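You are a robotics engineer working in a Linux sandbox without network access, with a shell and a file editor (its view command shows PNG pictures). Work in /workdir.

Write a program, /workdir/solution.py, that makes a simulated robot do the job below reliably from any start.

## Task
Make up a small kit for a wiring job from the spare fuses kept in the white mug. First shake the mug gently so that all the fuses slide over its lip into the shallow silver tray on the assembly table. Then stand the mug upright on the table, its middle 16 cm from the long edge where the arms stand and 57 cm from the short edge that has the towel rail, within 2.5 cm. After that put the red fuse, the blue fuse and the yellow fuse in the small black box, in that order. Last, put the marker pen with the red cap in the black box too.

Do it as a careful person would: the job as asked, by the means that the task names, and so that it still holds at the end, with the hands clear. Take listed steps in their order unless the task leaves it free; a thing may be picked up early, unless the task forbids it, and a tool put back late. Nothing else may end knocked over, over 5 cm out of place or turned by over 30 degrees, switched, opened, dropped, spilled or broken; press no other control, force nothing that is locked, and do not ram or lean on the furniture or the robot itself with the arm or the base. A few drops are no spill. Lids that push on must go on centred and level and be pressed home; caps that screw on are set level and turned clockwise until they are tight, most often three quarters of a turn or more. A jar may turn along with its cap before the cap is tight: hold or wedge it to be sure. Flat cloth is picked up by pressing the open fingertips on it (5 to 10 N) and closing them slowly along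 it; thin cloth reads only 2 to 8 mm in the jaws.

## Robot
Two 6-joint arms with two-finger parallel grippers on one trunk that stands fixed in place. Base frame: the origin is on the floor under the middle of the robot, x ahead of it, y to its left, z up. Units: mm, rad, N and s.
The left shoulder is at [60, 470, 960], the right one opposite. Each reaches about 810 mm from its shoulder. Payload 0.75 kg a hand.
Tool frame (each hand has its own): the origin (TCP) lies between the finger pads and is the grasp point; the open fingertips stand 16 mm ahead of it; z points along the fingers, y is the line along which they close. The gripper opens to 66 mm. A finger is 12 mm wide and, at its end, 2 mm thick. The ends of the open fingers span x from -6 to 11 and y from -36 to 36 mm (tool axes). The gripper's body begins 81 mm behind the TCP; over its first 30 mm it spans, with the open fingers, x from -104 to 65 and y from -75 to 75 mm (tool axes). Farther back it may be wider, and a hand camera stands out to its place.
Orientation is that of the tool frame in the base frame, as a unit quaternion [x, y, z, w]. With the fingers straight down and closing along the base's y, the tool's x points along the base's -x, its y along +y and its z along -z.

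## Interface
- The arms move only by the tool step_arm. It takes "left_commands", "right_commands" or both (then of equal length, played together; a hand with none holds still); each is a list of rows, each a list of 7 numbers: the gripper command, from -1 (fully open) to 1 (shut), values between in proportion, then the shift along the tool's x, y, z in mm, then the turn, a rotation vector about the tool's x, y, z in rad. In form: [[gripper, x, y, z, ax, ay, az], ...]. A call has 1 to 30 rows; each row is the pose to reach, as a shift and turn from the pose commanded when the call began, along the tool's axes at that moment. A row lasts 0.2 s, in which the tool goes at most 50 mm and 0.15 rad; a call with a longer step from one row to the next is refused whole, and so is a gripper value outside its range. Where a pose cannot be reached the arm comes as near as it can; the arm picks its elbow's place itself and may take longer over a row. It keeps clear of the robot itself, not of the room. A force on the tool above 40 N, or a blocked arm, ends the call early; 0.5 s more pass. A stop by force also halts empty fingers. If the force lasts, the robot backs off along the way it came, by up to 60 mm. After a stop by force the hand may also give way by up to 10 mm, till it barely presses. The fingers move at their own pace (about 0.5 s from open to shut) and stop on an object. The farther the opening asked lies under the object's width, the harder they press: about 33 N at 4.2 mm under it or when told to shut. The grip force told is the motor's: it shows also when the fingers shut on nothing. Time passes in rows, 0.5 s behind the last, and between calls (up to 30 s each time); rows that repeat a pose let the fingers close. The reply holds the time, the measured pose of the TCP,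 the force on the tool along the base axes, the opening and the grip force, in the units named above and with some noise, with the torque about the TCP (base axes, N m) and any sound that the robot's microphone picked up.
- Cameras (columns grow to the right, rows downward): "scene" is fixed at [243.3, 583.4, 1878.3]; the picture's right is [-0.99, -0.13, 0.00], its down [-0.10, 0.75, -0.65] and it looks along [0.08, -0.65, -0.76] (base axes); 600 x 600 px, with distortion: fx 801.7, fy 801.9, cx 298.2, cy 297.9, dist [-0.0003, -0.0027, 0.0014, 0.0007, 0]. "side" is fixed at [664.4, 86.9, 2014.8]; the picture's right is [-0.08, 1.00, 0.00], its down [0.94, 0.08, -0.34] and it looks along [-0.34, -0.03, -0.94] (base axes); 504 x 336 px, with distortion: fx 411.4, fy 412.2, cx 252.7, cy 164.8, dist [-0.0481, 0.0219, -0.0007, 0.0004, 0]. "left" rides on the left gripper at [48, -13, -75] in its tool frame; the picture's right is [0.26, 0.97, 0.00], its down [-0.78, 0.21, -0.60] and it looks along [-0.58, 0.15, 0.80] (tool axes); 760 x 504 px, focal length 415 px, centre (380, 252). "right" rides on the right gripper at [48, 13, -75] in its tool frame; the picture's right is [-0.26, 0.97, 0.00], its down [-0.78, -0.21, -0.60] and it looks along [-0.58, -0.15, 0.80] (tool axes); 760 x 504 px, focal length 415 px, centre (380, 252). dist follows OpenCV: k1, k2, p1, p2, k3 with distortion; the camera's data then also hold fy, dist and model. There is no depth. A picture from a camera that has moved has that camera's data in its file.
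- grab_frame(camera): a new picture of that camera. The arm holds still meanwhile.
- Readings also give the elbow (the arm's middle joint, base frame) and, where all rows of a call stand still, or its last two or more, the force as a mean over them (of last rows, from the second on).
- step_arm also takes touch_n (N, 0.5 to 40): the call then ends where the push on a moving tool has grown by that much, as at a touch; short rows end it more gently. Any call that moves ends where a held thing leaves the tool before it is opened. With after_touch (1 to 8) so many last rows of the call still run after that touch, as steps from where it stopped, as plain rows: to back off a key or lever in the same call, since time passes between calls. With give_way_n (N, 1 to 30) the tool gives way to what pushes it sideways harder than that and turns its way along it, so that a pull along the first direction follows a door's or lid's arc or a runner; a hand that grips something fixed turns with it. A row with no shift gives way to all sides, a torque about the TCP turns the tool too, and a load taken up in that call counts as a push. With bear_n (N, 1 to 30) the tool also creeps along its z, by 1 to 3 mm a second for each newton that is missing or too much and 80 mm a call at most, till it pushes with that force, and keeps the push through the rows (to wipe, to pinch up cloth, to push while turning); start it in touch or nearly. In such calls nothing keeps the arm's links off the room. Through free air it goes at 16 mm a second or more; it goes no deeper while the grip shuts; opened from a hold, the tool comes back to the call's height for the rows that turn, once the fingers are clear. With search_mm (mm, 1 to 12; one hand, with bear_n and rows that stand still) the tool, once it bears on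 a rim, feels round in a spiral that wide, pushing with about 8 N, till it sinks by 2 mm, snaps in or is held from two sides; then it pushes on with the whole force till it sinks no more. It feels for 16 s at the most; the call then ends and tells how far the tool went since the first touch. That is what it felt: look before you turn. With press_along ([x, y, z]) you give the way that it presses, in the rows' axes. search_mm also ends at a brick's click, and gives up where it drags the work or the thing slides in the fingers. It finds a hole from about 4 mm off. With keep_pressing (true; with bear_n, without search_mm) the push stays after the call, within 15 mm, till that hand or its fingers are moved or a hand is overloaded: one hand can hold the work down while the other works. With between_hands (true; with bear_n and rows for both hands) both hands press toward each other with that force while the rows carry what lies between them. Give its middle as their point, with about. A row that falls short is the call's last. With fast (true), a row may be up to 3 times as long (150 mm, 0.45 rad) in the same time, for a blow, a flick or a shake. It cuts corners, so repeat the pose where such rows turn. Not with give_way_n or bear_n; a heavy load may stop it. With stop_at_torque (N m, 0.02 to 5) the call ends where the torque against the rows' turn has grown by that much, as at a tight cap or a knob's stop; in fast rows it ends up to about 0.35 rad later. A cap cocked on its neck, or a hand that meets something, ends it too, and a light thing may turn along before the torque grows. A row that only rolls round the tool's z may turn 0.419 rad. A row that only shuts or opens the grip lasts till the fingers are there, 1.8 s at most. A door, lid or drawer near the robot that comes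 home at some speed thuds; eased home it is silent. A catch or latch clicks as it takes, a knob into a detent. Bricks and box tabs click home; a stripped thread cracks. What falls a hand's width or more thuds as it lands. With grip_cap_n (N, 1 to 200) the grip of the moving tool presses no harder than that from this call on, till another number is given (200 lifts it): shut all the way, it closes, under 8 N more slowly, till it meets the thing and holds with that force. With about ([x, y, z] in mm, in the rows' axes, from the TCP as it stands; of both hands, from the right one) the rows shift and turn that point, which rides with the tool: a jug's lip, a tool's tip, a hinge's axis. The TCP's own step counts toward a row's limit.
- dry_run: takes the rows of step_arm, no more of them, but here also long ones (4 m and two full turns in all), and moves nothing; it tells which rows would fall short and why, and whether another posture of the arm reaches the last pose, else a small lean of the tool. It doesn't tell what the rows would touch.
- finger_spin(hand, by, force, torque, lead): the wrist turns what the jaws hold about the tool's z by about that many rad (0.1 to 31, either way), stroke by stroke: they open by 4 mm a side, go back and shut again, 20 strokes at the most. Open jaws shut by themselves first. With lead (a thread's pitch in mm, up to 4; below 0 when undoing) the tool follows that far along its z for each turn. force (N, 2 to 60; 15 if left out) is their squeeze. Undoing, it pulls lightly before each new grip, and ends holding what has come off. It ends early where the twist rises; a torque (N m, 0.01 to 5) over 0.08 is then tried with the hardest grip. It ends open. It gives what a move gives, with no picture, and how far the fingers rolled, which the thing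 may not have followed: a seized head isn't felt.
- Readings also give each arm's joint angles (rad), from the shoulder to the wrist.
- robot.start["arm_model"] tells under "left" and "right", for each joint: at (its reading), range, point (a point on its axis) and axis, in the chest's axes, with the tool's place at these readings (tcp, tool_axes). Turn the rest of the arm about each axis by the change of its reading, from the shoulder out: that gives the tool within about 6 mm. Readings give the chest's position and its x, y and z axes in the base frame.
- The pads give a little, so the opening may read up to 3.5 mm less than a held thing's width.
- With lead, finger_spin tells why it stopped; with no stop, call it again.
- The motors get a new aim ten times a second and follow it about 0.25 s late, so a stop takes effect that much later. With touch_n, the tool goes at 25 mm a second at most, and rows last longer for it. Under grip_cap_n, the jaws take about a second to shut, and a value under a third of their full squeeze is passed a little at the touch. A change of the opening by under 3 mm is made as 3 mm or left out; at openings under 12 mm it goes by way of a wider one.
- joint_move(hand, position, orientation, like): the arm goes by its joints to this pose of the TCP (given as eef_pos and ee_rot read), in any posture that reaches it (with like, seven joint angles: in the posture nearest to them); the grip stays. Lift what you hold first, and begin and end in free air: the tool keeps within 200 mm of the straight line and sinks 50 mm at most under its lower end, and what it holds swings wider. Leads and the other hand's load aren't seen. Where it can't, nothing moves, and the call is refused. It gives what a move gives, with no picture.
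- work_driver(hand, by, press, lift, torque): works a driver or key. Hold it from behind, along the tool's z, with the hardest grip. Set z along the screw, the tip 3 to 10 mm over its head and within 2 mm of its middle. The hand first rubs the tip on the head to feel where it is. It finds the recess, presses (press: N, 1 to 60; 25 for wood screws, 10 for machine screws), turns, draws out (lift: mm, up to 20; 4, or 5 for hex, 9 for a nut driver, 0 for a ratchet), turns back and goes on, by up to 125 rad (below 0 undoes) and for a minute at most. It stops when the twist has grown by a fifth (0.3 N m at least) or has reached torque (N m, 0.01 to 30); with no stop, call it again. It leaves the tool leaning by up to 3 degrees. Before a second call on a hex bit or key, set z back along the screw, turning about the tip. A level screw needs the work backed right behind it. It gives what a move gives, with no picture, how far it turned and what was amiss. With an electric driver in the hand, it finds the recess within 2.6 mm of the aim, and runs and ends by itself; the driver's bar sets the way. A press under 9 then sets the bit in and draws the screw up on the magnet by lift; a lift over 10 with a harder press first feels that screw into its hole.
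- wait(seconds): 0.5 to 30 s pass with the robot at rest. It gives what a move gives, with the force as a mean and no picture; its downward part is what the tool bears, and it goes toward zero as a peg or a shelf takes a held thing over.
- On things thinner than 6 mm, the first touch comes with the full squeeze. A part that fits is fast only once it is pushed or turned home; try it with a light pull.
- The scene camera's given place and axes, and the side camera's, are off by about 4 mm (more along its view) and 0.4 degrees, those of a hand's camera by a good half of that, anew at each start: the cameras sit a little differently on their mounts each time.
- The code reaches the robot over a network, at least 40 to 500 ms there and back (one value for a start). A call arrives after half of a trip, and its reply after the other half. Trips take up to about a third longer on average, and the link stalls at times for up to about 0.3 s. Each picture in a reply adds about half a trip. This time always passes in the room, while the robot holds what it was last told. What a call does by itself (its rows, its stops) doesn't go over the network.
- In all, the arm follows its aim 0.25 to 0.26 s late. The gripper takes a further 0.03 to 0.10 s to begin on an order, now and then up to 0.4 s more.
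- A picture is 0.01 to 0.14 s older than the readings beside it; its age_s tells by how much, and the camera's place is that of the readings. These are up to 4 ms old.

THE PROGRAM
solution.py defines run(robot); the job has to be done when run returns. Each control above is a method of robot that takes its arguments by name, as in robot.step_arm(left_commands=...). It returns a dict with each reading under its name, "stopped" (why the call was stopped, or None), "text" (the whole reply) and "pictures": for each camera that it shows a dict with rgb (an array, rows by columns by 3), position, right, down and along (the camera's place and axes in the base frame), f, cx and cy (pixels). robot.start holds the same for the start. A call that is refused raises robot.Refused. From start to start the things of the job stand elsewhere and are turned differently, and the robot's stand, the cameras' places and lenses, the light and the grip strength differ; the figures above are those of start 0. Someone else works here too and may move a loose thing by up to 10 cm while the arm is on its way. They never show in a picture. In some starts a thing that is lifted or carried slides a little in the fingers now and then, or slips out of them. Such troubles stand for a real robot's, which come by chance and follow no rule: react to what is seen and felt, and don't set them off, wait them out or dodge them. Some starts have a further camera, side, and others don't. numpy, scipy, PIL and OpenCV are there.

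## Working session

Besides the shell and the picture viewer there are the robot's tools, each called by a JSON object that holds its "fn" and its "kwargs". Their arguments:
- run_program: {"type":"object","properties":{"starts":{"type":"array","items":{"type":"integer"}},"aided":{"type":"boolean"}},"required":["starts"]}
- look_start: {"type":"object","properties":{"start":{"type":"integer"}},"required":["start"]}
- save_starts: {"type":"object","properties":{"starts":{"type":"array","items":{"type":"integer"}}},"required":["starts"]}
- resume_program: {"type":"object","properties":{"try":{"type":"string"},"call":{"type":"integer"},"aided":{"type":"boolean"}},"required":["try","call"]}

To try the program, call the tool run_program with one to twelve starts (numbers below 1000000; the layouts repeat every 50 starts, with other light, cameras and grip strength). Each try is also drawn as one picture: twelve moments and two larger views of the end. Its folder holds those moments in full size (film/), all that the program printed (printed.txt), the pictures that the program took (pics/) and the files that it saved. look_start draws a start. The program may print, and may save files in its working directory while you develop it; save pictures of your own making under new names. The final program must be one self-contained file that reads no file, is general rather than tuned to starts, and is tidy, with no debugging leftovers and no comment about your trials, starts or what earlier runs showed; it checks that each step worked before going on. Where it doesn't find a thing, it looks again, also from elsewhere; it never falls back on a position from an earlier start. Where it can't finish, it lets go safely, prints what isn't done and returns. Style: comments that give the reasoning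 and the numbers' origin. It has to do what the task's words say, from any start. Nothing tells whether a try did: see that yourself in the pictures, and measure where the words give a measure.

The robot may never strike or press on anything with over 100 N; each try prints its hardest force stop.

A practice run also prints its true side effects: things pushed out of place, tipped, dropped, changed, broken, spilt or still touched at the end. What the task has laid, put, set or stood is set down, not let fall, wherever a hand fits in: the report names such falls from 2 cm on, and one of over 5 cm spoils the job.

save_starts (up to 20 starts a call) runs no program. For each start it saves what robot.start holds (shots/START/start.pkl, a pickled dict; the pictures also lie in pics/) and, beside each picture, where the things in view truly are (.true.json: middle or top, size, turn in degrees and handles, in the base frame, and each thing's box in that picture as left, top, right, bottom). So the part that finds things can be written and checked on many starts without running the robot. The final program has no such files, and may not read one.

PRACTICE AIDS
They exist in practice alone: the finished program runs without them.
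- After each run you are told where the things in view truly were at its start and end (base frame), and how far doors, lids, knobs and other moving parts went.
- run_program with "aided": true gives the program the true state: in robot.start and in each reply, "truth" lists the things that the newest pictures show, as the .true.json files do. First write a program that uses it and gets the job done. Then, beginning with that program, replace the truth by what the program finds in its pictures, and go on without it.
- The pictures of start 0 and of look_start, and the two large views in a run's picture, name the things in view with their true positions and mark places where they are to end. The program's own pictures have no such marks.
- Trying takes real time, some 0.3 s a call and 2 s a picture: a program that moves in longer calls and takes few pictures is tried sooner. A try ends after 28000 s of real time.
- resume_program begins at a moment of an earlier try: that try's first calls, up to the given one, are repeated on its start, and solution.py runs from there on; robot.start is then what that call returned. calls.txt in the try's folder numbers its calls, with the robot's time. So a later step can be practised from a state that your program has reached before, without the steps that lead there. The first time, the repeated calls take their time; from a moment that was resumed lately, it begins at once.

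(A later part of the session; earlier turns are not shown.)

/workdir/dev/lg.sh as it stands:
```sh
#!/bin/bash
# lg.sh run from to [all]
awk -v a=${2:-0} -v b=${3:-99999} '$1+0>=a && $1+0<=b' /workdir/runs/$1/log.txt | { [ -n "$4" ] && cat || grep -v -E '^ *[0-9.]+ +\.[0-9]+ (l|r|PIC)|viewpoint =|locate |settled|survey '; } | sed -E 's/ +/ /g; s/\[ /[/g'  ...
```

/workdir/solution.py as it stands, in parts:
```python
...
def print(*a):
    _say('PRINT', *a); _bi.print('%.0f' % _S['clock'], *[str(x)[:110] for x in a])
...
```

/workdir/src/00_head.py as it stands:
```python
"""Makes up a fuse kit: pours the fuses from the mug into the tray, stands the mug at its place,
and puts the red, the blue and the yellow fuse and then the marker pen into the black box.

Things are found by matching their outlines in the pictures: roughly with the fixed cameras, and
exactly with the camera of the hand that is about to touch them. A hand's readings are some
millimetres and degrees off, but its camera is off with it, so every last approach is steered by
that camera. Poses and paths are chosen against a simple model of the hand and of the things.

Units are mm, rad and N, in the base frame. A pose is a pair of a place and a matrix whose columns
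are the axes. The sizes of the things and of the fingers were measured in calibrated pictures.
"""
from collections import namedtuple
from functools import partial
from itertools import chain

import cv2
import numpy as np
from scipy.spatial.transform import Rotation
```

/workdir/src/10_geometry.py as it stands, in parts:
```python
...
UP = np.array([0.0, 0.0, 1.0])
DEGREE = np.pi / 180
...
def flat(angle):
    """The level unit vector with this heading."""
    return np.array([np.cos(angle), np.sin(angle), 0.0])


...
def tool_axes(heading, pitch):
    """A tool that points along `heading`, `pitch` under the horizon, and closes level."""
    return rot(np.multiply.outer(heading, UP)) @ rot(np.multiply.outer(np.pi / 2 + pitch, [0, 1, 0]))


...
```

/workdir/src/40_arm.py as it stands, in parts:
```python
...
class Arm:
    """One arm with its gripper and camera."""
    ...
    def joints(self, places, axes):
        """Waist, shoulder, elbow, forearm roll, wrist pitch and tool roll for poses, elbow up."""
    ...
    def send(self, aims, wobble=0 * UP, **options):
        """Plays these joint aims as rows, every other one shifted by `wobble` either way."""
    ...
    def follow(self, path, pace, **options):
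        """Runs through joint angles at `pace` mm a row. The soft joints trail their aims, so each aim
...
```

```bash
cd /workdir && W=160 dev/lg.sh 015_start3 225 730 | grep -v -E 'grasp =|fingertip =|None|fuses_in|box_up|recover|steer|search tray|fetch_fuse|find_fuse|search box|mug_shift|swing' | uniq | head -90
```

```text
 225.8 LOAD mug [418.8 153.7 1036. ] tilt 1.6 true(last pic) {'centre': [444.0, -110.0, 1037.0], 'tilt': 124, 'yaw': 43.0}
 228.0 TRUE fuses [([444.0, -110.0, 933.0], -48.0, 20), ([439.0, -136.0, 934.0], -66.0, 20), ([456.0, -83.0, 928.0], -62.0, 0)]
 228.0 pour = True 
 228.0 stand_mug 
 234.4 LOAD mug [421.4 155.1 1029. ] tilt 0.8 true(last pic) {'centre': [421.0, 149.0, 1032.0], 'tilt': 6, 'yaw': -180.0}
 234.4 check_grip left _
 234.4 #43 refine mug [440.3 154.7 980.3] h -180 tilt [-0.2 -1.3] q 0.76 seen 0.23 ERR [-2.7 4.3 2.8] yaw -1.4 ttilt 7 0.8s
 234.4 LOAD mug [421.5 154.8 1028.9] tilt 1.3 true(last pic) {'centre': [424.0, 150.0, 1025.0], 'tilt': 7, 'yaw': -179.0}
 246.7 press = 12.4 | off [1.4 -0.6 12.4]
 253.5 stand_mug = False 
 253.5 stand_mug 
 261.0 #44 search mug [443.9 147.1 920. ] h 186 tilt [0. 0.] q 0.75 seen 0.92 ERR [-2.1 -5.9 0.5] yaw 3.0 ttilt 0 1.6s
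 269.8 #46 search mug [448.4 159.1 918.3] h 185 tilt [0.1 1.9] q 0.74 seen 0.91 ERR [2.4 6.1 -1.2] yaw 2.4 ttilt 0 1.3s
 269.8 stand_mug = True 
 277.5 TRUE fuses [([444.0, -110.0, 933.0], -48.0, 20), ([439.0, -136.0, 934.0], -66.0, 20), ([456.0, -83.0, 928.0], -62.0, 0)]
 281.3 TRUE fuses [([444.0, -110.0, 933.0], -48.0, 20), ([439.0, -136.0, 934.0], -66.0, 20), ([456.0, -83.0, 928.0], -62.0, 0)]
 281.3 take right red fuse Plan(1.5 at [451.8 -111.3 941.7] h 45 p 70 open 45)
 291.6 #52 refine red fuse [450.7 -113.8 928.5] h 134 tilt [3.6 -15.4] q 0.93 seen 0.93 ERR [2.6 -7.9 -5.9] yaw 1.6 ttilt 20 0.3s
 295.2 #53 refine red fuse [450. -111.1 928.9] h 133 tilt [3.2 -14.4] q 0.91 seen 1.00 ERR [1.8 -5.1 -5.4] yaw 0.7 ttilt 20 0.3s
 305.0 press = 0.9 | off [-0.9 0.6 0.9]
 311.3 put right box
 311.3 drop = Plan(0.6 at [399.7 -306.8 938. ] h 26 p 90 open 36) 
 316.6 #54 refine box [398.6 -308.6 916.5] h 124 tilt [-4.9 0.4] q 0.96 seen 0.35 ERR [1.6 -2.6 -3. ] yaw -0.2 ttilt 0 0.3s
 319.4 #55 refine box [399.7 -309.7 915.7] h 124 tilt [-4.8 0.3] q 0.96 seen 0.33 ERR [2.7 -3.7 -3.8] yaw -0.0 ttilt 0 0.4s
 335.6 press = 4.5 | off [1. 1. 4.5]
 344.3 TRUE fuses [([396.0, -307.0, 928.0], -66.0, 0), ([427.0, -145.0, 928.0], -46.0, 0), ([458.0, -83.0, 928.0], -59.0, 0)]
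 348.2 TRUE fuses [([396.0, -307.0, 928.0], -66.0, 0), ([427.0, -145.0, 928.0], -46.0, 0), ([458.0, -83.0, 928.0], -59.0, 0)]
 352.9 TRUE fuses [([396.0, -307.0, 928.0], -66.0, 0), ([427.0, -145.0, 928.0], -46.0, 0), ([458.0, -83.0, 928.0], -59.0, 0)]
 352.9 draw_out right blue fuse Plan(0.0 at [430.8 -139.3 943.4] h -229 p 90 open 0) [5.8 29.4 0. ]
 363.8 #63 refine blue fuse [435.3 -150.2 923.5] h 134 tilt [-1.5 6. ] q 0.98 seen 1.00 ERR [4.1 -9.4 -4. ] yaw 0.1 ttilt 0 0.3s
 366.6 #64 refine blue fuse [435. -148.4 923.1] h 134 tilt [-2. 5.6] q 0.98 seen 1.00 ERR [3.8 -7.5 -4.3] yaw 0.5 ttilt 0 0.3s
 372.7 press = 39.1 | off [0.2 -0.7 39.1]
 383.7 TRUE fuses [([396.0, -307.0, 928.0], -66.0, 0), ([427.0, -145.0, 928.0], -46.0, 0), ([458.0, -83.0, 928.0], -59.0, 0)]
 387.8 TRUE fuses [([396.0, -307.0, 928.0], -66.0, 0), ([427.0, -145.0, 928.0], -46.0, 0), ([458.0, -83.0, 928.0], -59.0, 0)]
 387.8 take right blue fuse Plan(13.0 at [431.6 -147.4 934.5] h 43 p 80 open 37)
 397.1 #70 refine blue fuse [434.9 -150.2 921.7] h 134 tilt [-8.3 2.5] q 0.98 seen 0.95 ERR [3.5 -9.3 -5.6] yaw -0.5 ttilt 0 0.4s
 400.4 #71 refine blue fuse [434.4 -146.9 922.2] h 134 tilt [-10.5 5.6] q 0.99 seen 0.94 ERR [3.1 -5.9 -4.6] yaw -0.5 ttilt 0 0.5s
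 409.1 press = 10.3 | off [-0.3 1. 10.4]
 409.1 PRINT Setback: a finger landed beside the blue fuse on something else
 419.5 TRUE fuses [([396.0, -307.0, 928.0], -66.0, 0), ([430.0, -148.0, 928.0], -45.0, 0), ([459.0, -85.0, 928.0], -58.0, 0)]
 424.5 TRUE fuses [([396.0, -307.0, 928.0], -66.0, 0), ([430.0, -148.0, 928.0], -45.0, 0), ([459.0, -85.0, 928.0], -58.0, 0)]
 424.5 draw_out right blue fuse Plan(0.1 at [440.4 -146. 943.8] h 11 p 80 open 0) [5.6 29.5 0. ]
 433.8 #77 refine blue fuse [437.6 -152.6 924.6] h 135 tilt [-5.9 0.3] q 0.99 seen 0.97 ERR [3.3 -8.7 -2.9] yaw -0.5 ttilt 0 0.6s
 437.1 #78 refine blue fuse [437.3 -150.2 924.5] h 134 tilt [-6.3 0.2] q 0.99 seen 1.00 ERR [3. -6.4 -3.1] yaw -0.7 ttilt 0 0.5s
 452.6 press = 6.2 | off [1.2 1. 6.2]
 463.1 TRUE fuses [([396.0, -307.0, 928.0], -66.0, 0), ([435.0, -122.0, 928.0], -45.0, 0), ([459.0, -85.0, 928.0], -58.0, 0)]
 468.2 TRUE fuses [([396.0, -307.0, 928.0], -66.0, 0), ([435.0, -122.0, 928.0], -45.0, 0), ([459.0, -85.0, 928.0], -58.0, 0)]
 468.2 take right blue fuse Plan(0.5 at [442.9 -120.1 934.5] h 45 p 80 open 45)
 479.5 #84 refine blue fuse [442.7 -127.2 922.5] h 135 tilt [-6.7 3.6] q 0.98 seen 0.98 ERR [3.5 -9.3 -4.7] yaw -0.2 ttilt 0 0.5s
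 483.1 #85 refine blue fuse [442.1 -124.3 922.6] h 135 tilt [-7.5 3.7] q 0.96 seen 1.00 ERR [2.9 -6.5 -4.5] yaw -0.4 ttilt 0 0.5s
 495.2 press = 6.1 | off [0.4 -0. 6.1]
 501.1 put right box
 501.1 drop = Plan(3.5 at [422.8 -322. 945.1] h -230 p 90 open 37) 
 508.1 MOVED tray [444.0, -91.0, 935.0] -126.0 -> [442.0, -87.0, 935.0] -128.0 0
 508.1 #86 refine box [401.7 -310.2 916.5] h 124 tilt [-4.7 1.3] q 0.92 seen 0.35 ERR [2.7 -1.2 -3. ] yaw -0.3 ttilt 0 0.3s
 510.8 #87 refine box [404.4 -315. 915.3] h 125 tilt [-5.7 1.1] q 0.88 seen 0.37 ERR [5.4 -6. -4.2] yaw 1.1 ttilt 0 0.4s
 526.9 press = 2.2 | off [0.1 0.3 2.2]
 538.3 TRUE fuses [([396.0, -307.0, 928.0], -66.0, 0), ([432.0, -330.0, 928.0], 39.0, 0), ([458.0, -81.0, 928.0], -60.0, 0)]
 542.4 TRUE fuses [([396.0, -307.0, 928.0], -66.0, 0), ([432.0, -330.0, 928.0], 39.0, 0), ([458.0, -81.0, 928.0], -60.0, 0)]
 547.6 TRUE fuses [([396.0, -307.0, 928.0], -66.0, 0), ([432.0, -330.0, 928.0], 39.0, 0), ([458.0, -81.0, 928.0], -60.0, 0)]
 547.6 take right yellow fuse Plan(0.3 at [468.5 -82.1 936.6] h 29 p 70 open 45)
 555.7 #96 refine yellow fuse [468.7 -86.1 920.9] h 120 tilt [-5.8 3.7] q 0.98 seen 0.94 ERR [5.6 -8. -6.5] yaw -0.2 ttilt 0 0.3s
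 559.0 #97 refine yellow fuse [466.6 -83.4 921.7] h 120 tilt [-7.1 4. ] q 0.92 seen 1.00 ERR [3.4 -5.3 -5.6] yaw -0.3 ttilt 0 0.5s
 568.7 press = 5.3 | off [2.3 1.7 5.9]
 574.9 put right box
 574.9 drop = Plan(5.8 at [430. -281.3 946.4] h 40 p 75 open 37) 
 582.6 MOVED tray [442.0, -87.0, 935.0] -128.0 -> [443.0, -83.0, 935.0] -127.0 0
 582.6 #98 refine box [398.7 -310.2 913.4] h 124 tilt [-4.2 -0.3] q 0.95 seen 0.27 ERR [-0.3 -1.2 -6.1] yaw -0.4 ttilt 0 0.3s
 585.5 #99 refine box [400.5 -309.9 913. ] h 124 tilt [-4.2 0. ] q 0.93 seen 0.27 ERR [1.5 -0.9 -6.5] yaw -0.2 ttilt 0 0.2s
 600.6 press = -0.3 | off [0.3 -0. -0.3]
 610.5 TRUE fuses [([395.0, -308.0, 928.0], -66.0, 0), ([432.0, -330.0, 928.0], 39.0, 0), ([424.0, -283.0, 928.0], -51.0, 0)]
 619.4 #105 search pen [309.6 -8.2 926.5] h 90 tilt [-5.4 2.4] q 0.94 seen 1.00 ERR [9.6 -17.2 -2.5] yaw -1.5 ttilt 0 0.5s
 619.4 take right pen Plan(0.1 at [309.6 -7.1 935.8] h 90 p 80 open 34)
 626.0 MOVED pen [300.0, 9.0, 929.0] 91.0 -> [291.0, 92.0, 929.0] 92.0 0
 626.0 #106 refine pen [300.9 -19.4 926.1] h 94 tilt [-4.4 1.9] q 0.55 seen 0.66 ERR [9.9 -111.4 -2.9] yaw 1.8 ttilt 0 0.4s
 626.0 PRINT Setback: the pen isn't where it was
 640.3 #108 search pen [302.1 66.7 926.3] h 89 tilt [-7.1 12.7] q 0.90 seen 1.00 ERR [11.1 -25.3 -2.7] yaw -2.7 ttilt 0 0.6s
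 643.8 #109 search pen [298. 74.3 923.4] h 90 tilt [-6.1 1.5] q 0.95 seen 1.00 ERR [7. -17.7 -5.6] yaw -2.0 ttilt 0 0.6s
 643.8 take right pen Plan(0.8 at [298. 73.2 933.5] h -270 p 70 open 34)
 651.1 #110 refine pen [295.2 79.3 922.8] h 90 tilt [-7.7 18.2] q 0.96 seen 0.80 ERR [4.2 -12.7 -6.2] yaw -2.2 ttilt 0 0.3s
 654.4 #111 refine pen [294. 79.6 923.6] h 90 tilt [-6.7 18.1] q 0.97 seen 0.82 ERR [3. -12.4 -5.4] yaw -1.8 ttilt 0 0.3s
 662.5 press = 1.1 | off [-2.3 -0.5 1.1]
 669.2 put right box
 669.2 drop = Plan(2.2 at [402.1 -311.1 950.3] h -99 p 68 open 24) 
 677.4 check_grip right _
 677.4 #112 refine pen [401.6 -317.8 1035.5] h -99 tilt [2.4 -5.5] q 0.97 seen 0.63 ERR [5.6 -1.8 5.5] yaw -1.0 ttilt 6 0.2s
 677.4 LOAD pen [401.6 -317.8 1035.5] tilt 3.3 true(last pic) {'centre': [396.0, -316.0, 1030.0], 'tilt': 6, 'yaw': -98.0}
 677.4 #113 refine box [399.2 -311.4 919.1] h 123 tilt [-5.7 -1.1] q 0.96 seen 0.35 ERR [0.2 -2.4 -0.4] yaw -0.6 ttilt 0 0.2s
 680.3 check_grip right _
 680.3 #114 refine pen [399.2 -315. 1009.9] h -100 tilt [3.1 -3.5] q 0.97 seen 0.65 ERR [5.2 -4. 4.9] yaw -1.8 ttilt 7 0.2s
```

```bash
cd /workdir && W=130 dev/lg.sh 015_start3 353 376 all | grep -v -E 'grasp =|fingertip =|None' | head -30;  W=130 dev/lg.sh 015_start3 483 501 all | grep -v -E 'grasp =|fingertip =|None' | head -30
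```

```text
 360.2 .165 r 11 [431.7 -135.7 1028.3] F [-3. -1. 3.] w 66.0 0.0 
 362.0 .166 r 4 [432. -135.7 1027.1] F [-3. -1. 1.] w 43.9 0.0 
 363.8 .167 r 4 [430.3 -139.7 1006.6] F [19. 18. 5.] w 43.9 0.0 
 363.8 .168 PIC right
 363.8 #63 refine blue fuse [435.3 -150.2 923.5] h 134 tilt [-1.5 6. ] q 0.98 seen 1.00 ERR [4.1 -9.4 -4. ] yaw 0.1 ttilt 0 0.3s
 366.6 .169 r 5 [430.8 -145.1 979.1] F [19. 16. 4.] w 43.9 0.1 
 366.6 .170 PIC right
 366.6 #64 refine blue fuse [435. -148.4 923.1] h 134 tilt [-2. 5.6] q 0.98 seen 1.00 ERR [3.8 -7.5 -4.3] yaw 0.5 ttilt 0 0.3s
 366.6 steer = [430.3 -143.2 943.1] [] 
 369.3 .171 r 4 [431. -145.6 979.6] F [10. 11. 0.] w 0.0 26.2 
 371.5 .172 r 7 [430.8 -144.1 977.3] F [-8. -8. -2.] w 0.0 25.8 
 372.7 .173 r 2 [430.5 -143.9 977.2] F [-1. -2. 3.] w 0.0 26.3 
 372.7 press = 39.1 | off [0.2 -0.7 39.1]
 375.5 .174 r 10 [436.7 -114.8 975. ] F [-18. -17. -7.] w 0.0 26.0 
 483.1 .226 r 8 [442.4 -127.7 971.5] F [1. 3. 6.] w 44.9 0.1 
 483.1 .227 PIC right
 483.1 #85 refine blue fuse [442.1 -124.3 922.6] h 135 tilt [-7.5 3.7] q 0.96 seen 1.00 ERR [2.9 -6.5 -4.5] yaw -0.4 ttilt 0 0.5s
 483.1 steer = [442.9 -123.6 934.7] [] 
 486.1 .228 r 5 [442.6 -124.8 965.6] F [-2. -2. 2.] w 44.9 0.1 
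 488.1 .229 r 5 [441. -126.4 956.9] F [2. 2. 6.] w 44.9 0.0 
 489.5 .230 r 3 [441.4 -125.3 952.3] F [1. 1. 6.] w 44.9 0.1 
 490.9 .231 r 3 [442.8 -124.1 947.7] F [4. 2. 6.] w 44.9 0.2 
 492.6 .232 r 4 [443.1 -123.7 938.8] F [5. 3. 8.] w 44.9 0.1 
 494.0 .233 r 3 [443.3 -123.7 938.5] F [9. 8. 16.] w 44.9 0.0 
 495.2 .234 r 2 [443.4 -123.5 938.8] F [-13. -13. 4.] w 44.9 0.0 
 495.2 press = 6.1 | off [0.4 -0. 6.1]
 498.1 .235 r 6 [445.4 -124.7 938.4] F [-10. -11. 5.] w 28.6 12.4 
```

```bash
cd /workdir && cat src/00_head.py src/10_geometry.py src/20_vision.py src/30_model.py src/40_arm.py > solution.py && cat >> solution.py <<'EOF'

def run(robot):
    import pickle
    out=[]
    for side,sg in (('right',1),('left',-1)):
        arm=Arm(robot,side)
        for r,h,pitch in ((260,0,90),(340,0,90),(420,20,90),(480,30,85),(520,40,70),(600,45,60),(660,50,45),(730,55,25),(600,55,30),(450,40,45)):
            place=arm.shoulder*[1,1,0]+r*flat(sg*h*DEGREE)+1110*UP; axes=tool_axes(sg*h*DEGREE,pitch*DEGREE)
            J=arm.joints(place,axes)
            if J[2]<0.55: place[2]-=40; J=arm.joints(place,axes)
            if J[2]<0.55: continue
            try:
                arm.follow(np.linspace(arm.at,J,10)[1:],8); base=arm.aim.copy(); rec=[]
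                for d in (1,-1,1):
                    to=base+d*np.array([.015,.04,-.04,.02,.02,.02])
                    arm.send(np.vstack([np.linspace(arm.aim,to,6)[1:],to])); rec.append(arm.aim-arm.at)
                arm.sense=np.array([1,1,-1,1,1,1.])
                out.append((side,r,pitch,arm.at,arm.place,np.array(rec)))
            except Setback as e: print(e)
        arm.follow(np.linspace(arm.at,arm.joints(np.r_[300,arm.shoulder[1],1190],tool_axes(0,np.pi/2)),10)[1:],12)
    pickle.dump(out,open('probe.pkl','wb'))
EOF
```

```text
(no output)
```

{"fn": "run_program", "kwargs": {"starts": [3,34], "aided": true}}

```text
start 3: the program ran to its end; ended at 221 s after 84 calls; force stops 0; side effects: none; picture: runs/016_start3/film.png
truly, at the start (base frame, mm): mug middle [412.0, 130.0, 967.0], turned -180.0 degrees; parts tray middle [441.0, -88.0, 935.0], turned -128.0 degrees; assembly table top [682.0, -223.0, 920.0], turned -90.0 degrees; fuse middle [432.0, 118.0, 931.0], turned -90.0 degrees; parts tray middle [397.0, -306.0, 947.0], turned -56.0 degrees; fuse middle [432.0, 143.0, 936.0], turned -90.0 degrees; fuse middle [432.0, 145.0, 943.0], turned -98.0 degrees; marker pen middle [300.0, 9.0, 929.0], turned 91.0 degrees; sponge middle [585.0, -400.0, 936.0]; spanner middle [575.0, 20.0, 923.0], turned -86.0 degrees; fuel injector middle [575.0, -170.0, 995.0], turned -90.0 degrees; radiator cap middle [570.0, 435.0, 935.0], turned -10.0 degrees
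truly, at the end (base frame, mm): mug middle [412.0, 130.0, 967.0], turned -180.0 degrees; parts tray middle [441.0, -88.0, 935.0], turned -128.0 degrees; assembly table top [682.0, -223.0, 920.0], turned -90.0 degrees; fuse middle [432.0, 118.0, 931.0], turned -90.0 degrees; parts tray middle [397.0, -306.0, 947.0], turned -56.0 degrees; fuse middle [432.0, 143.0, 936.0], turned -90.0 degrees; fuse middle [432.0, 145.0, 943.0], turned -98.0 degrees; marker pen middle [300.0, 9.0, 929.0], turned 91.0 degrees; radiator cap middle [570.0, 435.0, 935.0], turned -10.0 degrees; cap tester pump handle middle [656.0, 520.0, 1063.0], turned to -0.0 degrees (shut 0.0, open 35.0); sponge middle [585.0, -400.0, 936.0]; cap tester bleed button middle [634.0, 564.0, 941.0], slid to -0.0 (shut 0.0, open 6.0)
truly, parts that move: ring filer crank turns from 0 (shut) to 360 (open) degrees: 0 at the start, 0 to 0 on the way, 0 at the end; cap tester pump handle turns from 0 (shut) to 35 (open) degrees: -0 at the start, -0 to -0 on the way, -0 at the end; cap tester bleed button slides from 0 (shut) to 6 (open) mm: -0 at the start, -0 to -0 on the way, -0 at the end; cap tester clamp turns from -80 (shut) to 0 (open) degrees: -80 at the start, -80 to -80 on the way, -80 at the end

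start 34: the program ran to its end; ended at 226 s after 84 calls; force stops 0; side effects: none; picture: runs/016_start34/film.png
truly, at the start (base frame, mm): mug middle [562.0, 180.0, 967.0], turned -180.0 degrees; parts tray middle [567.0, 22.0, 935.0], turned -76.0 degrees; assembly table top [832.0, -173.0, 920.0], turned -90.0 degrees; fuse middle [582.0, 168.0, 931.0], turned -90.0 degrees; parts tray middle [581.0, -200.0, 947.0], turned -83.0 degrees; fuse middle [582.0, 193.0, 936.0], turned -90.0 degrees; fuse middle [582.0, 195.0, 943.0], turned -98.0 degrees; marker pen middle [450.0, -45.0, 929.0], turned 75.0 degrees
truly, at the end (base frame, mm): mug middle [562.0, 180.0, 967.0], turned -180.0 degrees; parts tray middle [567.0, 22.0, 935.0], turned -76.0 degrees; assembly table top [832.0, -173.0, 920.0], turned -90.0 degrees; fuse middle [582.0, 168.0, 931.0], turned -90.0 degrees; parts tray middle [581.0, -200.0, 947.0], turned -83.0 degrees; fuse middle [582.0, 193.0, 936.0], turned -90.0 degrees; fuse middle [582.0, 195.0, 943.0], turned -98.0 degrees; marker pen middle [450.0, -45.0, 929.0], turned 75.0 degrees
truly, parts that move: ring filer crank turns from 0 (shut) to 360 (open) degrees: 0 at the start, 0 to 0 on the way, 0 at the end; cap tester pump handle turns from 0 (shut) to 35 (open) degrees: -0 at the start, -0 to -0 on the way, -0 at the end; cap tester bleed button slides from 0 (shut) to 6 (open) mm: -0 at the start, -0 to -0 on the way, -0 at the end
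```

```bash
cd /workdir && ls && wc -l src/*.py && cat dev/build.sh && cat src/00_head.py src/10_geometry.py
```

```text
dev
pics
runs
shots
solution.py
src
start0
v
   18 src/00_head.py
   76 src/10_geometry.py
  304 src/20_vision.py
  105 src/30_model.py
  157 src/40_arm.py
  149 src/50_plans.py
  425 src/60_job.py
 1234 total
#!/bin/bash
# build.sh [dev]
cd /workdir; cat src/*.py > solution.py; [ "$1" = dev ] && cat dev/spy.py >> solution.py; python -c "import ast;ast.parse(open('/workdir/solution.py').read())" && wc -l solution.py
"""Makes up a fuse kit: pours the fuses from the mug into the tray, stands the mug at its place,
and puts the red, the blue and the yellow fuse and then the marker pen into the black box.

Things are found by matching their outlines in the pictures: roughly with the fixed cameras, and
exactly with the camera of the hand that is about to touch them. A hand's readings are some
millimetres and degrees off, but its camera is off with it, so every last approach is steered by
that camera. Poses and paths are chosen against a simple model of the hand and of the things.

Units are mm, rad and N, in the base frame. A pose is a pair of a place and a matrix whose columns
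are the axes. The sizes of the things and of the fingers were measured in calibrated pictures.
"""
from collections import namedtuple
from functools import partial
from itertools import chain

import cv2
import numpy as np
from scipy.spatial.transform import Rotation

# ---------------------------------------------------------------------------------- geometry

UP = np.array([0.0, 0.0, 1.0])
DEGREE = np.pi / 180
RANDOM = np.random.default_rng(0)

TABLE = 920.0                                 # height of the table's top
TRAY_SIZE = np.array([160.0, 110.0, 30.0])
BOX_SIZE = np.array([130.0, 120.0, 55.0])
WALL, FLOOR = 3.5, 4.0                        # thickness, in both the tray and the box
MUG_RADIUS, MUG_HEIGHT = 39.0, 95.0
PEN_SIZE = np.array([135.0, 18.0, 18.0])
FUSE_BODY = np.array([29.0, 20.0, 8.0])       # the two blades stand out along its +y
BLADE = 12.0
# Centre line of the mug's handle, which defines the mug's +x.
HANDLE = np.array([(r, 0, z) for r, z in (
    (40, 79.5), (48, 80.3), (56, 78), (63.3, 73.3), (68.7, 66.6), (71.7, 58.5), (72, 50),
    (69.6, 42), (65.6, 35.2), (61, 29), (55.5, 23.2), (48.6, 18), (40, 14.5))])


def rot(vector):
    """Rotation matrices of rotation vectors."""
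    return Rotation.from_rotvec(vector).as_matrix()


def rotvec(matrix):
    return Rotation.from_matrix(matrix).as_rotvec()


def flat(angle):
    """The level unit vector with this heading."""
    return np.array([np.cos(angle), np.sin(angle), 0.0])


def heading_of(vector):
    return np.arctan2(vector[..., 1], vector[..., 0])


def length(vector):
    return np.linalg.norm(vector, axis=-1)


def ramp(value, low, high):
    """0 at `low`, 1 at `high`, and constant beyond."""
    return np.clip((value - low) / (high - low), 0, 1)


def wrap(angle, period=2 * np.pi):
    return (angle + period / 2) % period - period / 2


def grid(*axes):
    """All combinations of the values, one to a row."""
    return np.stack(np.meshgrid(*axes, indexing="ij"), -1).reshape(-1, len(axes)).astype(float)


def turned(axes, vectors):
    """Each vector turned by its own matrix."""
    return (axes @ np.asarray(vectors, float)[..., None])[..., 0]


def tool_axes(heading, pitch):
    """A tool that points along `heading`, `pitch` under the horizon, and closes level."""
    return rot(np.multiply.outer(heading, UP)) @ rot(np.multiply.outer(np.pi / 2 + pitch, [0, 1, 0]))


def finger_corners(opening, depths=(0, 42, 58, 72)):
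    """Corners of the wedge-shaped fingers at these depths from the tip: [finger, depth, corner, xyz]."""
    sections = []
    for depth in depths:
        back, front = -2.5 - 0.19 * depth, np.interp(depth, (0, 42, 58, 72), (8.9, 17.7, 31, 33))
        inner, outer = 0.04 * depth, 1.2 + 0.37 * min(depth, 64)
        sections.append([[x, opening / 2 + y, 16 - depth]
                         for x, y in ((back, inner), (front, inner), (front, outer), (back, outer))])
    return np.array([sections, sections]) * [[[[1, -1, 1]]], [[[1, 1, 1]]]]
```

```bash
cd /workdir && cat src/20_vision.py
```

```text
# ------------------------------------------------------------------------- matching outlines

# What a mark on a shape asks of its pixel: an edge, or a colour. A negative kind asks for its absence.
EDGE, DARK, WHITE, WARM, RED, BLUE, YELLOW = range(7)
FUSES = {"red fuse": RED, "blue fuse": BLUE, "yellow fuse": YELLOW}    # in the task's order
LOOSE = (*FUSES, "pen")                       # these may lie any way; the rest stand upright
BINS = 12                                     # edge directions are told apart in steps of 15 degrees
NEUTRAL = 0.4                                 # a hidden mark counts as much as one on clutter


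class Fit(namedtuple("Fit", "place heading tilt quality seen score", defaults=(0 * UP, 0, 0, 0))):
    """A shape found in a view, with how well the marks in view fit (0 to 1), their share of all
    marks, and both as one score. The tilt (a rotation vector) is a fuse's or the pen's own; for a
    thing that stands on the table it is the camera's error."""

    @property
    def axes(self):
        return rot(self.tilt) @ rot(self.heading * UP)


def line(points, spacing=8.0, radius=0.0, facing=(0, 0, 0), kind=EDGE, weight=1.0):
    """Marks along a polyline, as rows of point, tangent, facing, radius, kind and weight."""
    points = np.array(points, float)
    steps = length(np.diff(points, axis=0))
    ends = np.r_[0, np.cumsum(steps)]
    count = max(1, round(ends[-1] / spacing))
    marks = []
    for along in (np.arange(count) + 0.5) * ends[-1] / count:
        i = np.searchsorted(ends, along) - 1
        tangent = (points[i + 1] - points[i]) / steps[i]
        marks.append([*(points[i] + tangent * (along - ends[i])), *tangent, *facing, radius, kind, weight])
    return np.array(marks)


def tube(points, radius, spacing=8.0, **more):
    """Both outlines of a round bar."""
    return np.vstack([line(points, spacing, side * radius, **more) for side in (-1, 1)])


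def ring(radius, height, count=24, outward=False, **more):
    """A level circle; one that faces outward shows on its near side only."""
    marks = line([radius * flat(a) + height * UP for a in np.linspace(0, 2 * np.pi, 5 * count + 1)],
                 2 * np.pi * radius / count, **more)
    marks[:, 6:8] = outward * marks[:, :2]
    return marks


def open_box(size):
    """Rim, foot and floor edges of a tray; the lower ones show from one side only."""
    marks = []
    for quarter in range(4):
        out, along = flat(quarter * np.pi / 2), flat((quarter + 1) * np.pi / 2)
        half = (abs(along) @ size / 2 - WALL) * along
        for inset, height, facing, weight in ((0, size[2], 0, 1), (WALL, size[2], 0, 1),
                                              (0, 0, 1, 0.5), (WALL, FLOOR, -1, 0.5)):
            middle = (abs(out) @ size / 2 - inset) * out + height * UP
            marks.append(line([middle - half, middle + half], 14, facing=facing * out, weight=weight))
    return np.vstack(marks)


def fuse_shape(colour):
    """A chamfered slab shows the outline of a round bar laid along its rim, as long as its +z faces
    the camera."""
    x, y, _ = FUSE_BODY / 2 - 4.2
    rim = [(x, y, 0), (x, -y, 0), (-x, -y, 0), (-x, y, 0), (x, y, 0)]
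    blades = [line([(x, 11, 0), (x, 10 + BLADE, 0), (x + 7.5, 10 + BLADE, 0), (x + 7.5, 11, 0)], 3, weight=0.5)
              for x in (-11.5, 4)]
    return np.vstack([line(rim, 2.5, 4.2), line(rim, 2.5, 3, kind=colour), line(rim, 2.5, 5.7, kind=-colour), *blades])


def pen_shape():
    """From its +x end: the red cap, a black band, the white barrel and a short red plug."""
    bands = [line([(x, radius * np.sin(a), radius * np.cos(a)) for a in np.linspace(-1, 1, 7)], 4)
             for x, radius in ((67, 7.5), (21, 9), (17.5, 8.5), (-60, 8.3), (-67, 7))]
    return np.vstack([*bands, tube([(22, 0, 0), (64, 0, 0)], 9, 6), tube([(-60, 0, 0), (18, 0, 0)], 8.3, weight=0.7),
                      line([(25, 0, 8), (63, 0, 8)], kind=RED, weight=3),
                      tube([(26, 0, 0), (64, 0, 0)], 15, 20, kind=-RED),
                      line([(-64, 0, 7), (-63, 0, 7)], kind=RED, weight=2),
                      line([(-54, 0, 8), (14, 0, 8)], 12, kind=WHITE, weight=1.5)])


SHAPES = {
    **{name: fuse_shape(colour) for name, colour in FUSES.items()},
    "tray": open_box(TRAY_SIZE),
    "box": np.vstack([open_box(BOX_SIZE), ring(45, 50, 12, kind=DARK, weight=2)]),
    "mug": np.vstack([ring(39.5, 95), ring(35.3, 94.5, weight=0.5), ring(38, 2, outward=True),
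                      tube([(0, 0, 5), (0, 0, 85)], MUG_RADIUS, 7), tube(HANDLE, 4.5, 6),
                      line(HANDLE, kind=WHITE), ring(37, 94, 12, kind=WHITE, weight=2)]),
    "pen": pen_shape(),
    # The table lies toward +x of its long edge and toward -y of the short edge with the towel rail.
    # Its top is warmer in colour than the floor.
    "edge": line([(0, -500, 0), (0, 500, 0)]),
    "corner": np.vstack([line([(0, -200, 0), (0, 0, 0), (200, 0, 0)], 5),
                         line([(15, -200, 0), (15, -15, 0), (100, -15, 0)], 10, kind=WARM),
                         line([(-30, -200, 0), (-30, 15, 0), (25, 15, 0)], 10, kind=-WARM)]),
}


class View:
    """A picture with its camera, prepared for matching shapes against it."""

    def __init__(self, picture, hand=None):
        """`hand` is the TCP, the axes and the opening of the hand that carries the camera."""
        self.rgb = np.ascontiguousarray(picture["rgb"])
        self.eye = np.array(picture["position"], float)
        self.axes = np.array([picture["right"], picture["down"], picture["along"]], float)
        self.focal = np.array([picture["f"], picture.get("fy", picture["f"])], np.float32)
        self.middle = np.array([picture["cx"], picture["cy"]], np.float32)
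        if "dist" in picture:
            lens = np.vstack([np.c_[np.diag(self.focal), self.middle], UP])
            self.rgb = cv2.undistort(self.rgb, lens, np.array(picture["dist"], float))
        self.open = np.zeros(self.rgb.shape[:2], np.uint8)
        self.open[2:-2, 2:-2] = 1
        self.on_hand, self.pivot = bool(hand), hand[0] if hand else self.eye
        for finger in finger_corners(hand[2]) if hand else ():
            for i in range(3):
                self.cover(self.pivot + finger[i:i + 2].reshape(-1, 3) @ hand[1].T)
        # In logarithms, contrasts and colours don't depend on the brightness; 12 keeps grain down.
        self.logs = np.log(cv2.GaussianBlur(self.rgb.astype(np.float32), (0, 0), 0.8) + 12)
        self.gaps = self.edge_gaps()
        red, green, blue = np.moveaxis(self.logs, 2, 0)
        light = np.exp(self.logs.mean(axis=2)) - 12
        self.colours = np.array([
            0 * light, ramp(light, 95, 55), ramp(light, 100, 160) * ramp(np.ptp(self.logs, axis=2), 0.45, 0.25),
            ramp(red - blue, -0.25, 0.5), ramp(red - green - abs(green - blue), 0.2, 0.65),
            ramp(blue - red, 0.15, 0.55), ramp(green - blue, 0.35, 0.8)])

    def pixels(self, points):
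        seen = (points - self.eye) @ self.axes.T
        return seen[..., :2] / np.maximum(seen[..., 2:], 1) * self.focal + self.middle

    def on_level(self, pixels, height):
        """The points at this height that show at these pixels."""
        rays = np.c_[(pixels - self.middle) / self.focal, np.ones(len(pixels))] @ self.axes
        return self.eye + rays * (height - self.eye[2]) / np.minimum(rays[:, 2:], -1e-3)

    def level(self, tilt):
        """Takes a tilt error that a fit has shown out of the camera's pose."""
        self.eye, self.axes = self.pivot + rot(-tilt) @ (self.eye - self.pivot), self.axes @ rot(tilt)

    def cover(self, points, margin=5):
        """Marks the outline of these points as hidden."""
        hull = cv2.convexHull(np.clip(self.pixels(points), -8000, 8000).astype(np.int32))
        cv2.fillConvexPoly(self.open, hull, 0)
        cv2.polylines(self.open, [hull], True, 0, 2 * margin)

    def paint_over(self, colour, place):
        """A fuse's body is convex, so its white label can be filled in from its coloured border."""
        _, patches = cv2.connectedComponents((self.colours[colour] * self.open > 0.6).astype(np.uint8))
        pixels = np.argwhere(patches)[:, ::-1]
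        pixels = pixels[length(self.on_level(pixels, place[2]) - place) < 28]
        if len(pixels):
            patch = patches[pixels[:, 1], pixels[:, 0]]
            cv2.fillConvexPoly(self.colours[colour], cv2.convexHull(pixels[patch == np.bincount(patch).argmax()]), 1)

    def edge_gaps(self):
        """For each direction, every pixel's distance to the nearest edge that runs that way."""
        slopes = [cv2.Sobel(self.logs, cv2.CV_32F, *order) for order in ((1, 0), (0, 1))]
        strength = np.hypot(*slopes)
        best = strength.argmax(axis=2)[..., None]
        dx, dy = ((1000 * np.take_along_axis(slope, best, 2)[..., 0]).astype(np.int16) for slope in slopes)
        level = 1000 * max(0.12, 2.5 * np.median(strength.max(axis=2)))    # well over the grain
        edges = (cv2.Canny(dx, dy, 0.6 * level, level, L2gradient=True) > 0) & (self.open > 0)
        direction = np.arctan2(dx, -dy) * BINS / np.pi
        others = (~edges | (abs(wrap(direction - k, BINS)) > 1) for k in range(BINS))
        return np.array([cv2.distanceTransform(other.astype(np.uint8), cv2.DIST_L2, 3) for other in others])

    def match(self, marks, places, axes, slack):
        """For each pose, how well the marks fit to within `slack` mm, and the share of them in view."""
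        marks = marks.astype(np.float32)
        axes = (self.axes @ axes).astype(np.float32)
        at, tangent, facing = (np.moveaxis(axes @ marks[:, i:i + 3].T, 1, 0) for i in (0, 3, 6))
        at = at + ((places - self.eye) @ self.axes.T).T[..., None].astype(np.float32)
        seen = (facing * at).sum(axis=0) <= 0
        radius, kind, weight = marks[:, 9], marks[:, 10].astype(int), marks[:, 11] / marks[:, 11].sum()
        if radius.any():    # move such marks from the bar's axis to where the line of sight grazes it
            side = np.cross(tangent, at, axis=0)
            square = (side * side).sum(axis=0) + 1
            at = (at + np.cross(tangent, side, axis=0) * radius ** 2 / square
                  + side * radius * np.sqrt(np.maximum(1 - radius ** 2 / square, 0.1) / square))
        depth = np.maximum(at[2], 1)
        x, y = at[0] / depth, at[1] / depth
        rows, columns = self.open.shape
        u = np.clip(x * self.focal[0] + self.middle[0], 0, columns - 1).astype(int)
        v = np.clip(y * self.focal[1] + self.middle[1], 0, rows - 1).astype(int)
        seen &= (self.open[v, u] > 0) & (depth > 1)
        direction = np.arctan2(tangent[1] - y * tangent[2], tangent[0] - x * tangent[2])
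        gap = self.gaps[np.rint(direction * BINS / np.pi).astype(int) % BINS, v, u]
        fit = np.where(kind == EDGE, 1 / (1 + (gap / (0.7 + slack * self.focal[0] / depth)) ** 2),
                       abs(self.colours[abs(kind), v, u] - (kind < 0)))
        return np.where(seen, fit, NEUTRAL) @ weight, seen @ weight


def climb(score, start, spread, slacks, count=400):
    """Cross-entropy search for the best score near `start`; `spread` holds the first steps as rows."""
    best = start
    for slack in slacks:
        tries = np.vstack([best, start + RANDOM.normal(size=(count, len(spread))) @ spread])
        elite = tries[np.argsort(-score(tries, slack))[:count // 6]]
        best, spread = elite[0], (elite - start) / np.sqrt(len(elite))
        start = elite.mean(axis=0)
    return best


def refine(view, name, guess, shift=10.0, turn=6 * DEGREE, lift=5.0, tilt=2.5 * DEGREE, floor=0.0, rough=False):
    """Fits a shape near `guess`, which may be off by about the amounts given.

    A hand's camera is truly tilted about the TCP, which makes standing things seem to lean. That
    tilt is fitted along, and the place returned is where the TCP must read to be at the thing.
    Fuses and the pen may truly lean, but not into the `floor`. A `rough` guess comes from a search: it is only climbed from,
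    and counts as more likely to lie flat than to lean as guessed.
    """
    marks, loose, free = SHAPES[name], name in LOOSE, float(view.on_hand)
    pivot, likely_tilt = guess.place if loose else view.pivot, 0 * UP if rough else guess.tilt
    start = np.r_[pivot + rot(guess.tilt) @ (guess.place - pivot), guess.heading, guess.tilt[:2]]
    scales = np.array([shift, shift, free * lift, turn, free * tilt, free * tilt])
    spread = np.vstack([np.diag(np.minimum(scales * [1, 1, 1, 1, 1.5, 1.5], [3, 3, 2, 0.15, 0.25, 0.25])),
                        np.r_[free * 0.025 * (guess.place - view.eye), 0, 0, 0]])

    def unpack(tries):
        tilts = tries[:, 4:] @ np.eye(2, 3)
        places = tries[:, :3] if loose else pivot + turned(rot(-tilts), tries[:, :3] - pivot)
        return places, tilts, rot(tilts) @ rot(tries[:, 3:4] * UP)

    def score(tries, slack):
        places, tilts, axes = unpack(tries)
        errors = np.c_[(places - guess.place) / [shift, shift, lift], (tries[:, 3] - guess.heading) / turn,
                       length(tilts - likely_tilt) / tilt]
        sunk = np.maximum(floor - places[:, 2] - (axes[:, 2] @ marks[:, :3].T - abs(marks[:, 9])).min(axis=1) - 5, 0)
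        return view.match(marks, tries[:, :3], axes, slack)[0] - 0.012 * (np.log1p(errors ** 2 / 2).sum(axis=1) + sunk)

    tries = start[None] if rough else start + RANDOM.normal(size=(2000, 6)) * scales
    slacks = np.geomspace(3, 0.5, 16 if free else 8) * (0.5 if name in FUSES else 1)
    tops = np.array([climb(score, one, spread, slacks) for one in tries[np.argsort(-score(tries, slacks[0]))[:4]]])
    best = tops[[score(tops, 2 * slacks[-1]).argmax()]]
    places, tilts, axes = unpack(best)
    (fit,), (seen,) = view.match(marks, best[:, :3], axes, 2 * slacks[-1])
    quality = NEUTRAL + (fit - NEUTRAL) / max(seen, 0.1)
    return Fit(places[0], best[0, 3], tilts[0], quality, seen, score(best, 2 * slacks[-1])[0])


def search(view, name, places, headings, tilts=((0, 0),), slack=5.0, keep=5, **doubts):
    """Tries a shape at all these places, headings and tilts, and refines the best few."""
    a, b, c = grid(*(range(len(part)) for part in (places, headings, tilts))).astype(int).T
    tries = np.c_[np.array(places)[a], np.array(headings)[b], np.array(tilts)[c], 0 * a]
    for step, share in ((5 if len(tries) > 8000 else 1, 0.08), (1, 0.3)):
        scores = [view.match(SHAPES[name][::step], part[:, :3], rot(part[:, 4:]) @ rot(part[:, 3:4] * UP), slack)[0]
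                  for part in np.array_split(tries, len(tries) // 2000 + 1)]
        tries = tries[np.argsort(-np.concatenate(scores))[:max(200, int(share * len(tries)))]]
    fits = []
    while len(tries) and len(fits) < keep:
        guess = Fit(tries[0, :3], tries[0, 3], tries[0, 4:])
        fits.append(refine(view, name, guess, 30, 30 * DEGREE, rough=True, **doubts))
        apart = tries - tries[0]
        tries = tries[(length(apart[:, :2]) > 14) | (abs(wrap(apart[:, 3])) > 0.3) | (length(apart[:, 4:]) > 0.3)]
    return max(fits, key=lambda fit: fit.score)


def find_fuse(view, name, floor, inside):
    """The fuse of this colour on a floor at this height, among the points that `inside` accepts."""
    rows, columns = view.open.shape
    pixels = grid(range(0, columns, 3), range(0, rows, 3)).astype(int)
    points = view.on_level(pixels, floor + FUSE_BODY[2] / 2)
    colour = (view.colours[FUSES[name]] * view.open)[pixels[:, 1], pixels[:, 0]] * inside(points)
    strongest = np.argsort(-colour)[:600]
    points, colour = points[strongest], np.maximum(colour[strongest] - 0.4, 0)
    if colour.sum() < 1:
        return None
    near = length(points[:, None] - points) < 20
    middle = np.average(points, axis=0, weights=colour * near[(near @ colour).argmax()])
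    view.paint_over(FUSES[name], middle)
    fits = [search(view, name, view.on_level(view.pixels(middle[None]), floor + height) + grid(range(-8, 9, 4), range(-8, 9, 4), [0]),
                   np.arange(18) * 20 * DEGREE, [lean * flat(way)[:2] for way in np.arange(6 if lean else 1) * np.pi / 3],
                   slack=1.5, keep=3, lift=3.0, tilt=6 * DEGREE, floor=floor)
            for lean, height in ((0, 4), (0.5, 9), (1.3, 12))]    # flat, propped on something, on edge
    return max(fits, key=lambda fit: fit.score)


def find_long_edge(view):
    """The table's near edge. The stand has edges along it, but no straight metre lies farther out."""
    tries = grid(np.arange(150, 520, 2), [0], [TABLE], np.arange(-10, 10, 0.25) * DEGREE)
    fit, seen = view.match(SHAPES["edge"], tries[:, :3], rot(tries[:, 3:] * UP), 1.5)
    quality = NEUTRAL + (fit - NEUTRAL) / np.maximum(seen, 0.4)
    quality *= abs(tries[:, 3] - tries[quality.argmax(), 3]) < 0.8 * DEGREE    # they are all parallel
    outermost = tries[quality > 0.72 * quality.max(), 0].max()
    best = np.argmax(quality * (tries[:, 0] > outermost - 12))
    return Fit(tries[best, :3], tries[best, 3], quality=quality[best])


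def mount_error(picture, tcp, axes, opening):
    """How far the fingers show from where they should (tool axes), and the score of that fit."""
    marks = []
    for tip, root in finger_corners(opening)[:, :2]:
        marks += [line([tip[0], tip[1]], 2), line([tip[0], root[0]], 4), line([tip[2], root[2]], 4)]
    view, marks = View(picture), np.vstack(marks)

    def score(shifts, slack):
        fit = view.match(marks, tcp + shifts @ axes.T, np.tile(axes, (len(shifts), 1, 1)), slack)[0]
        return fit - 0.001 * length(shifts) ** 2

    shift = climb(score, np.zeros(3), 2.5 * np.eye(3), np.geomspace(2, 0.2, 10))
    return shift, score(shift[None], 0.3)[0]
```

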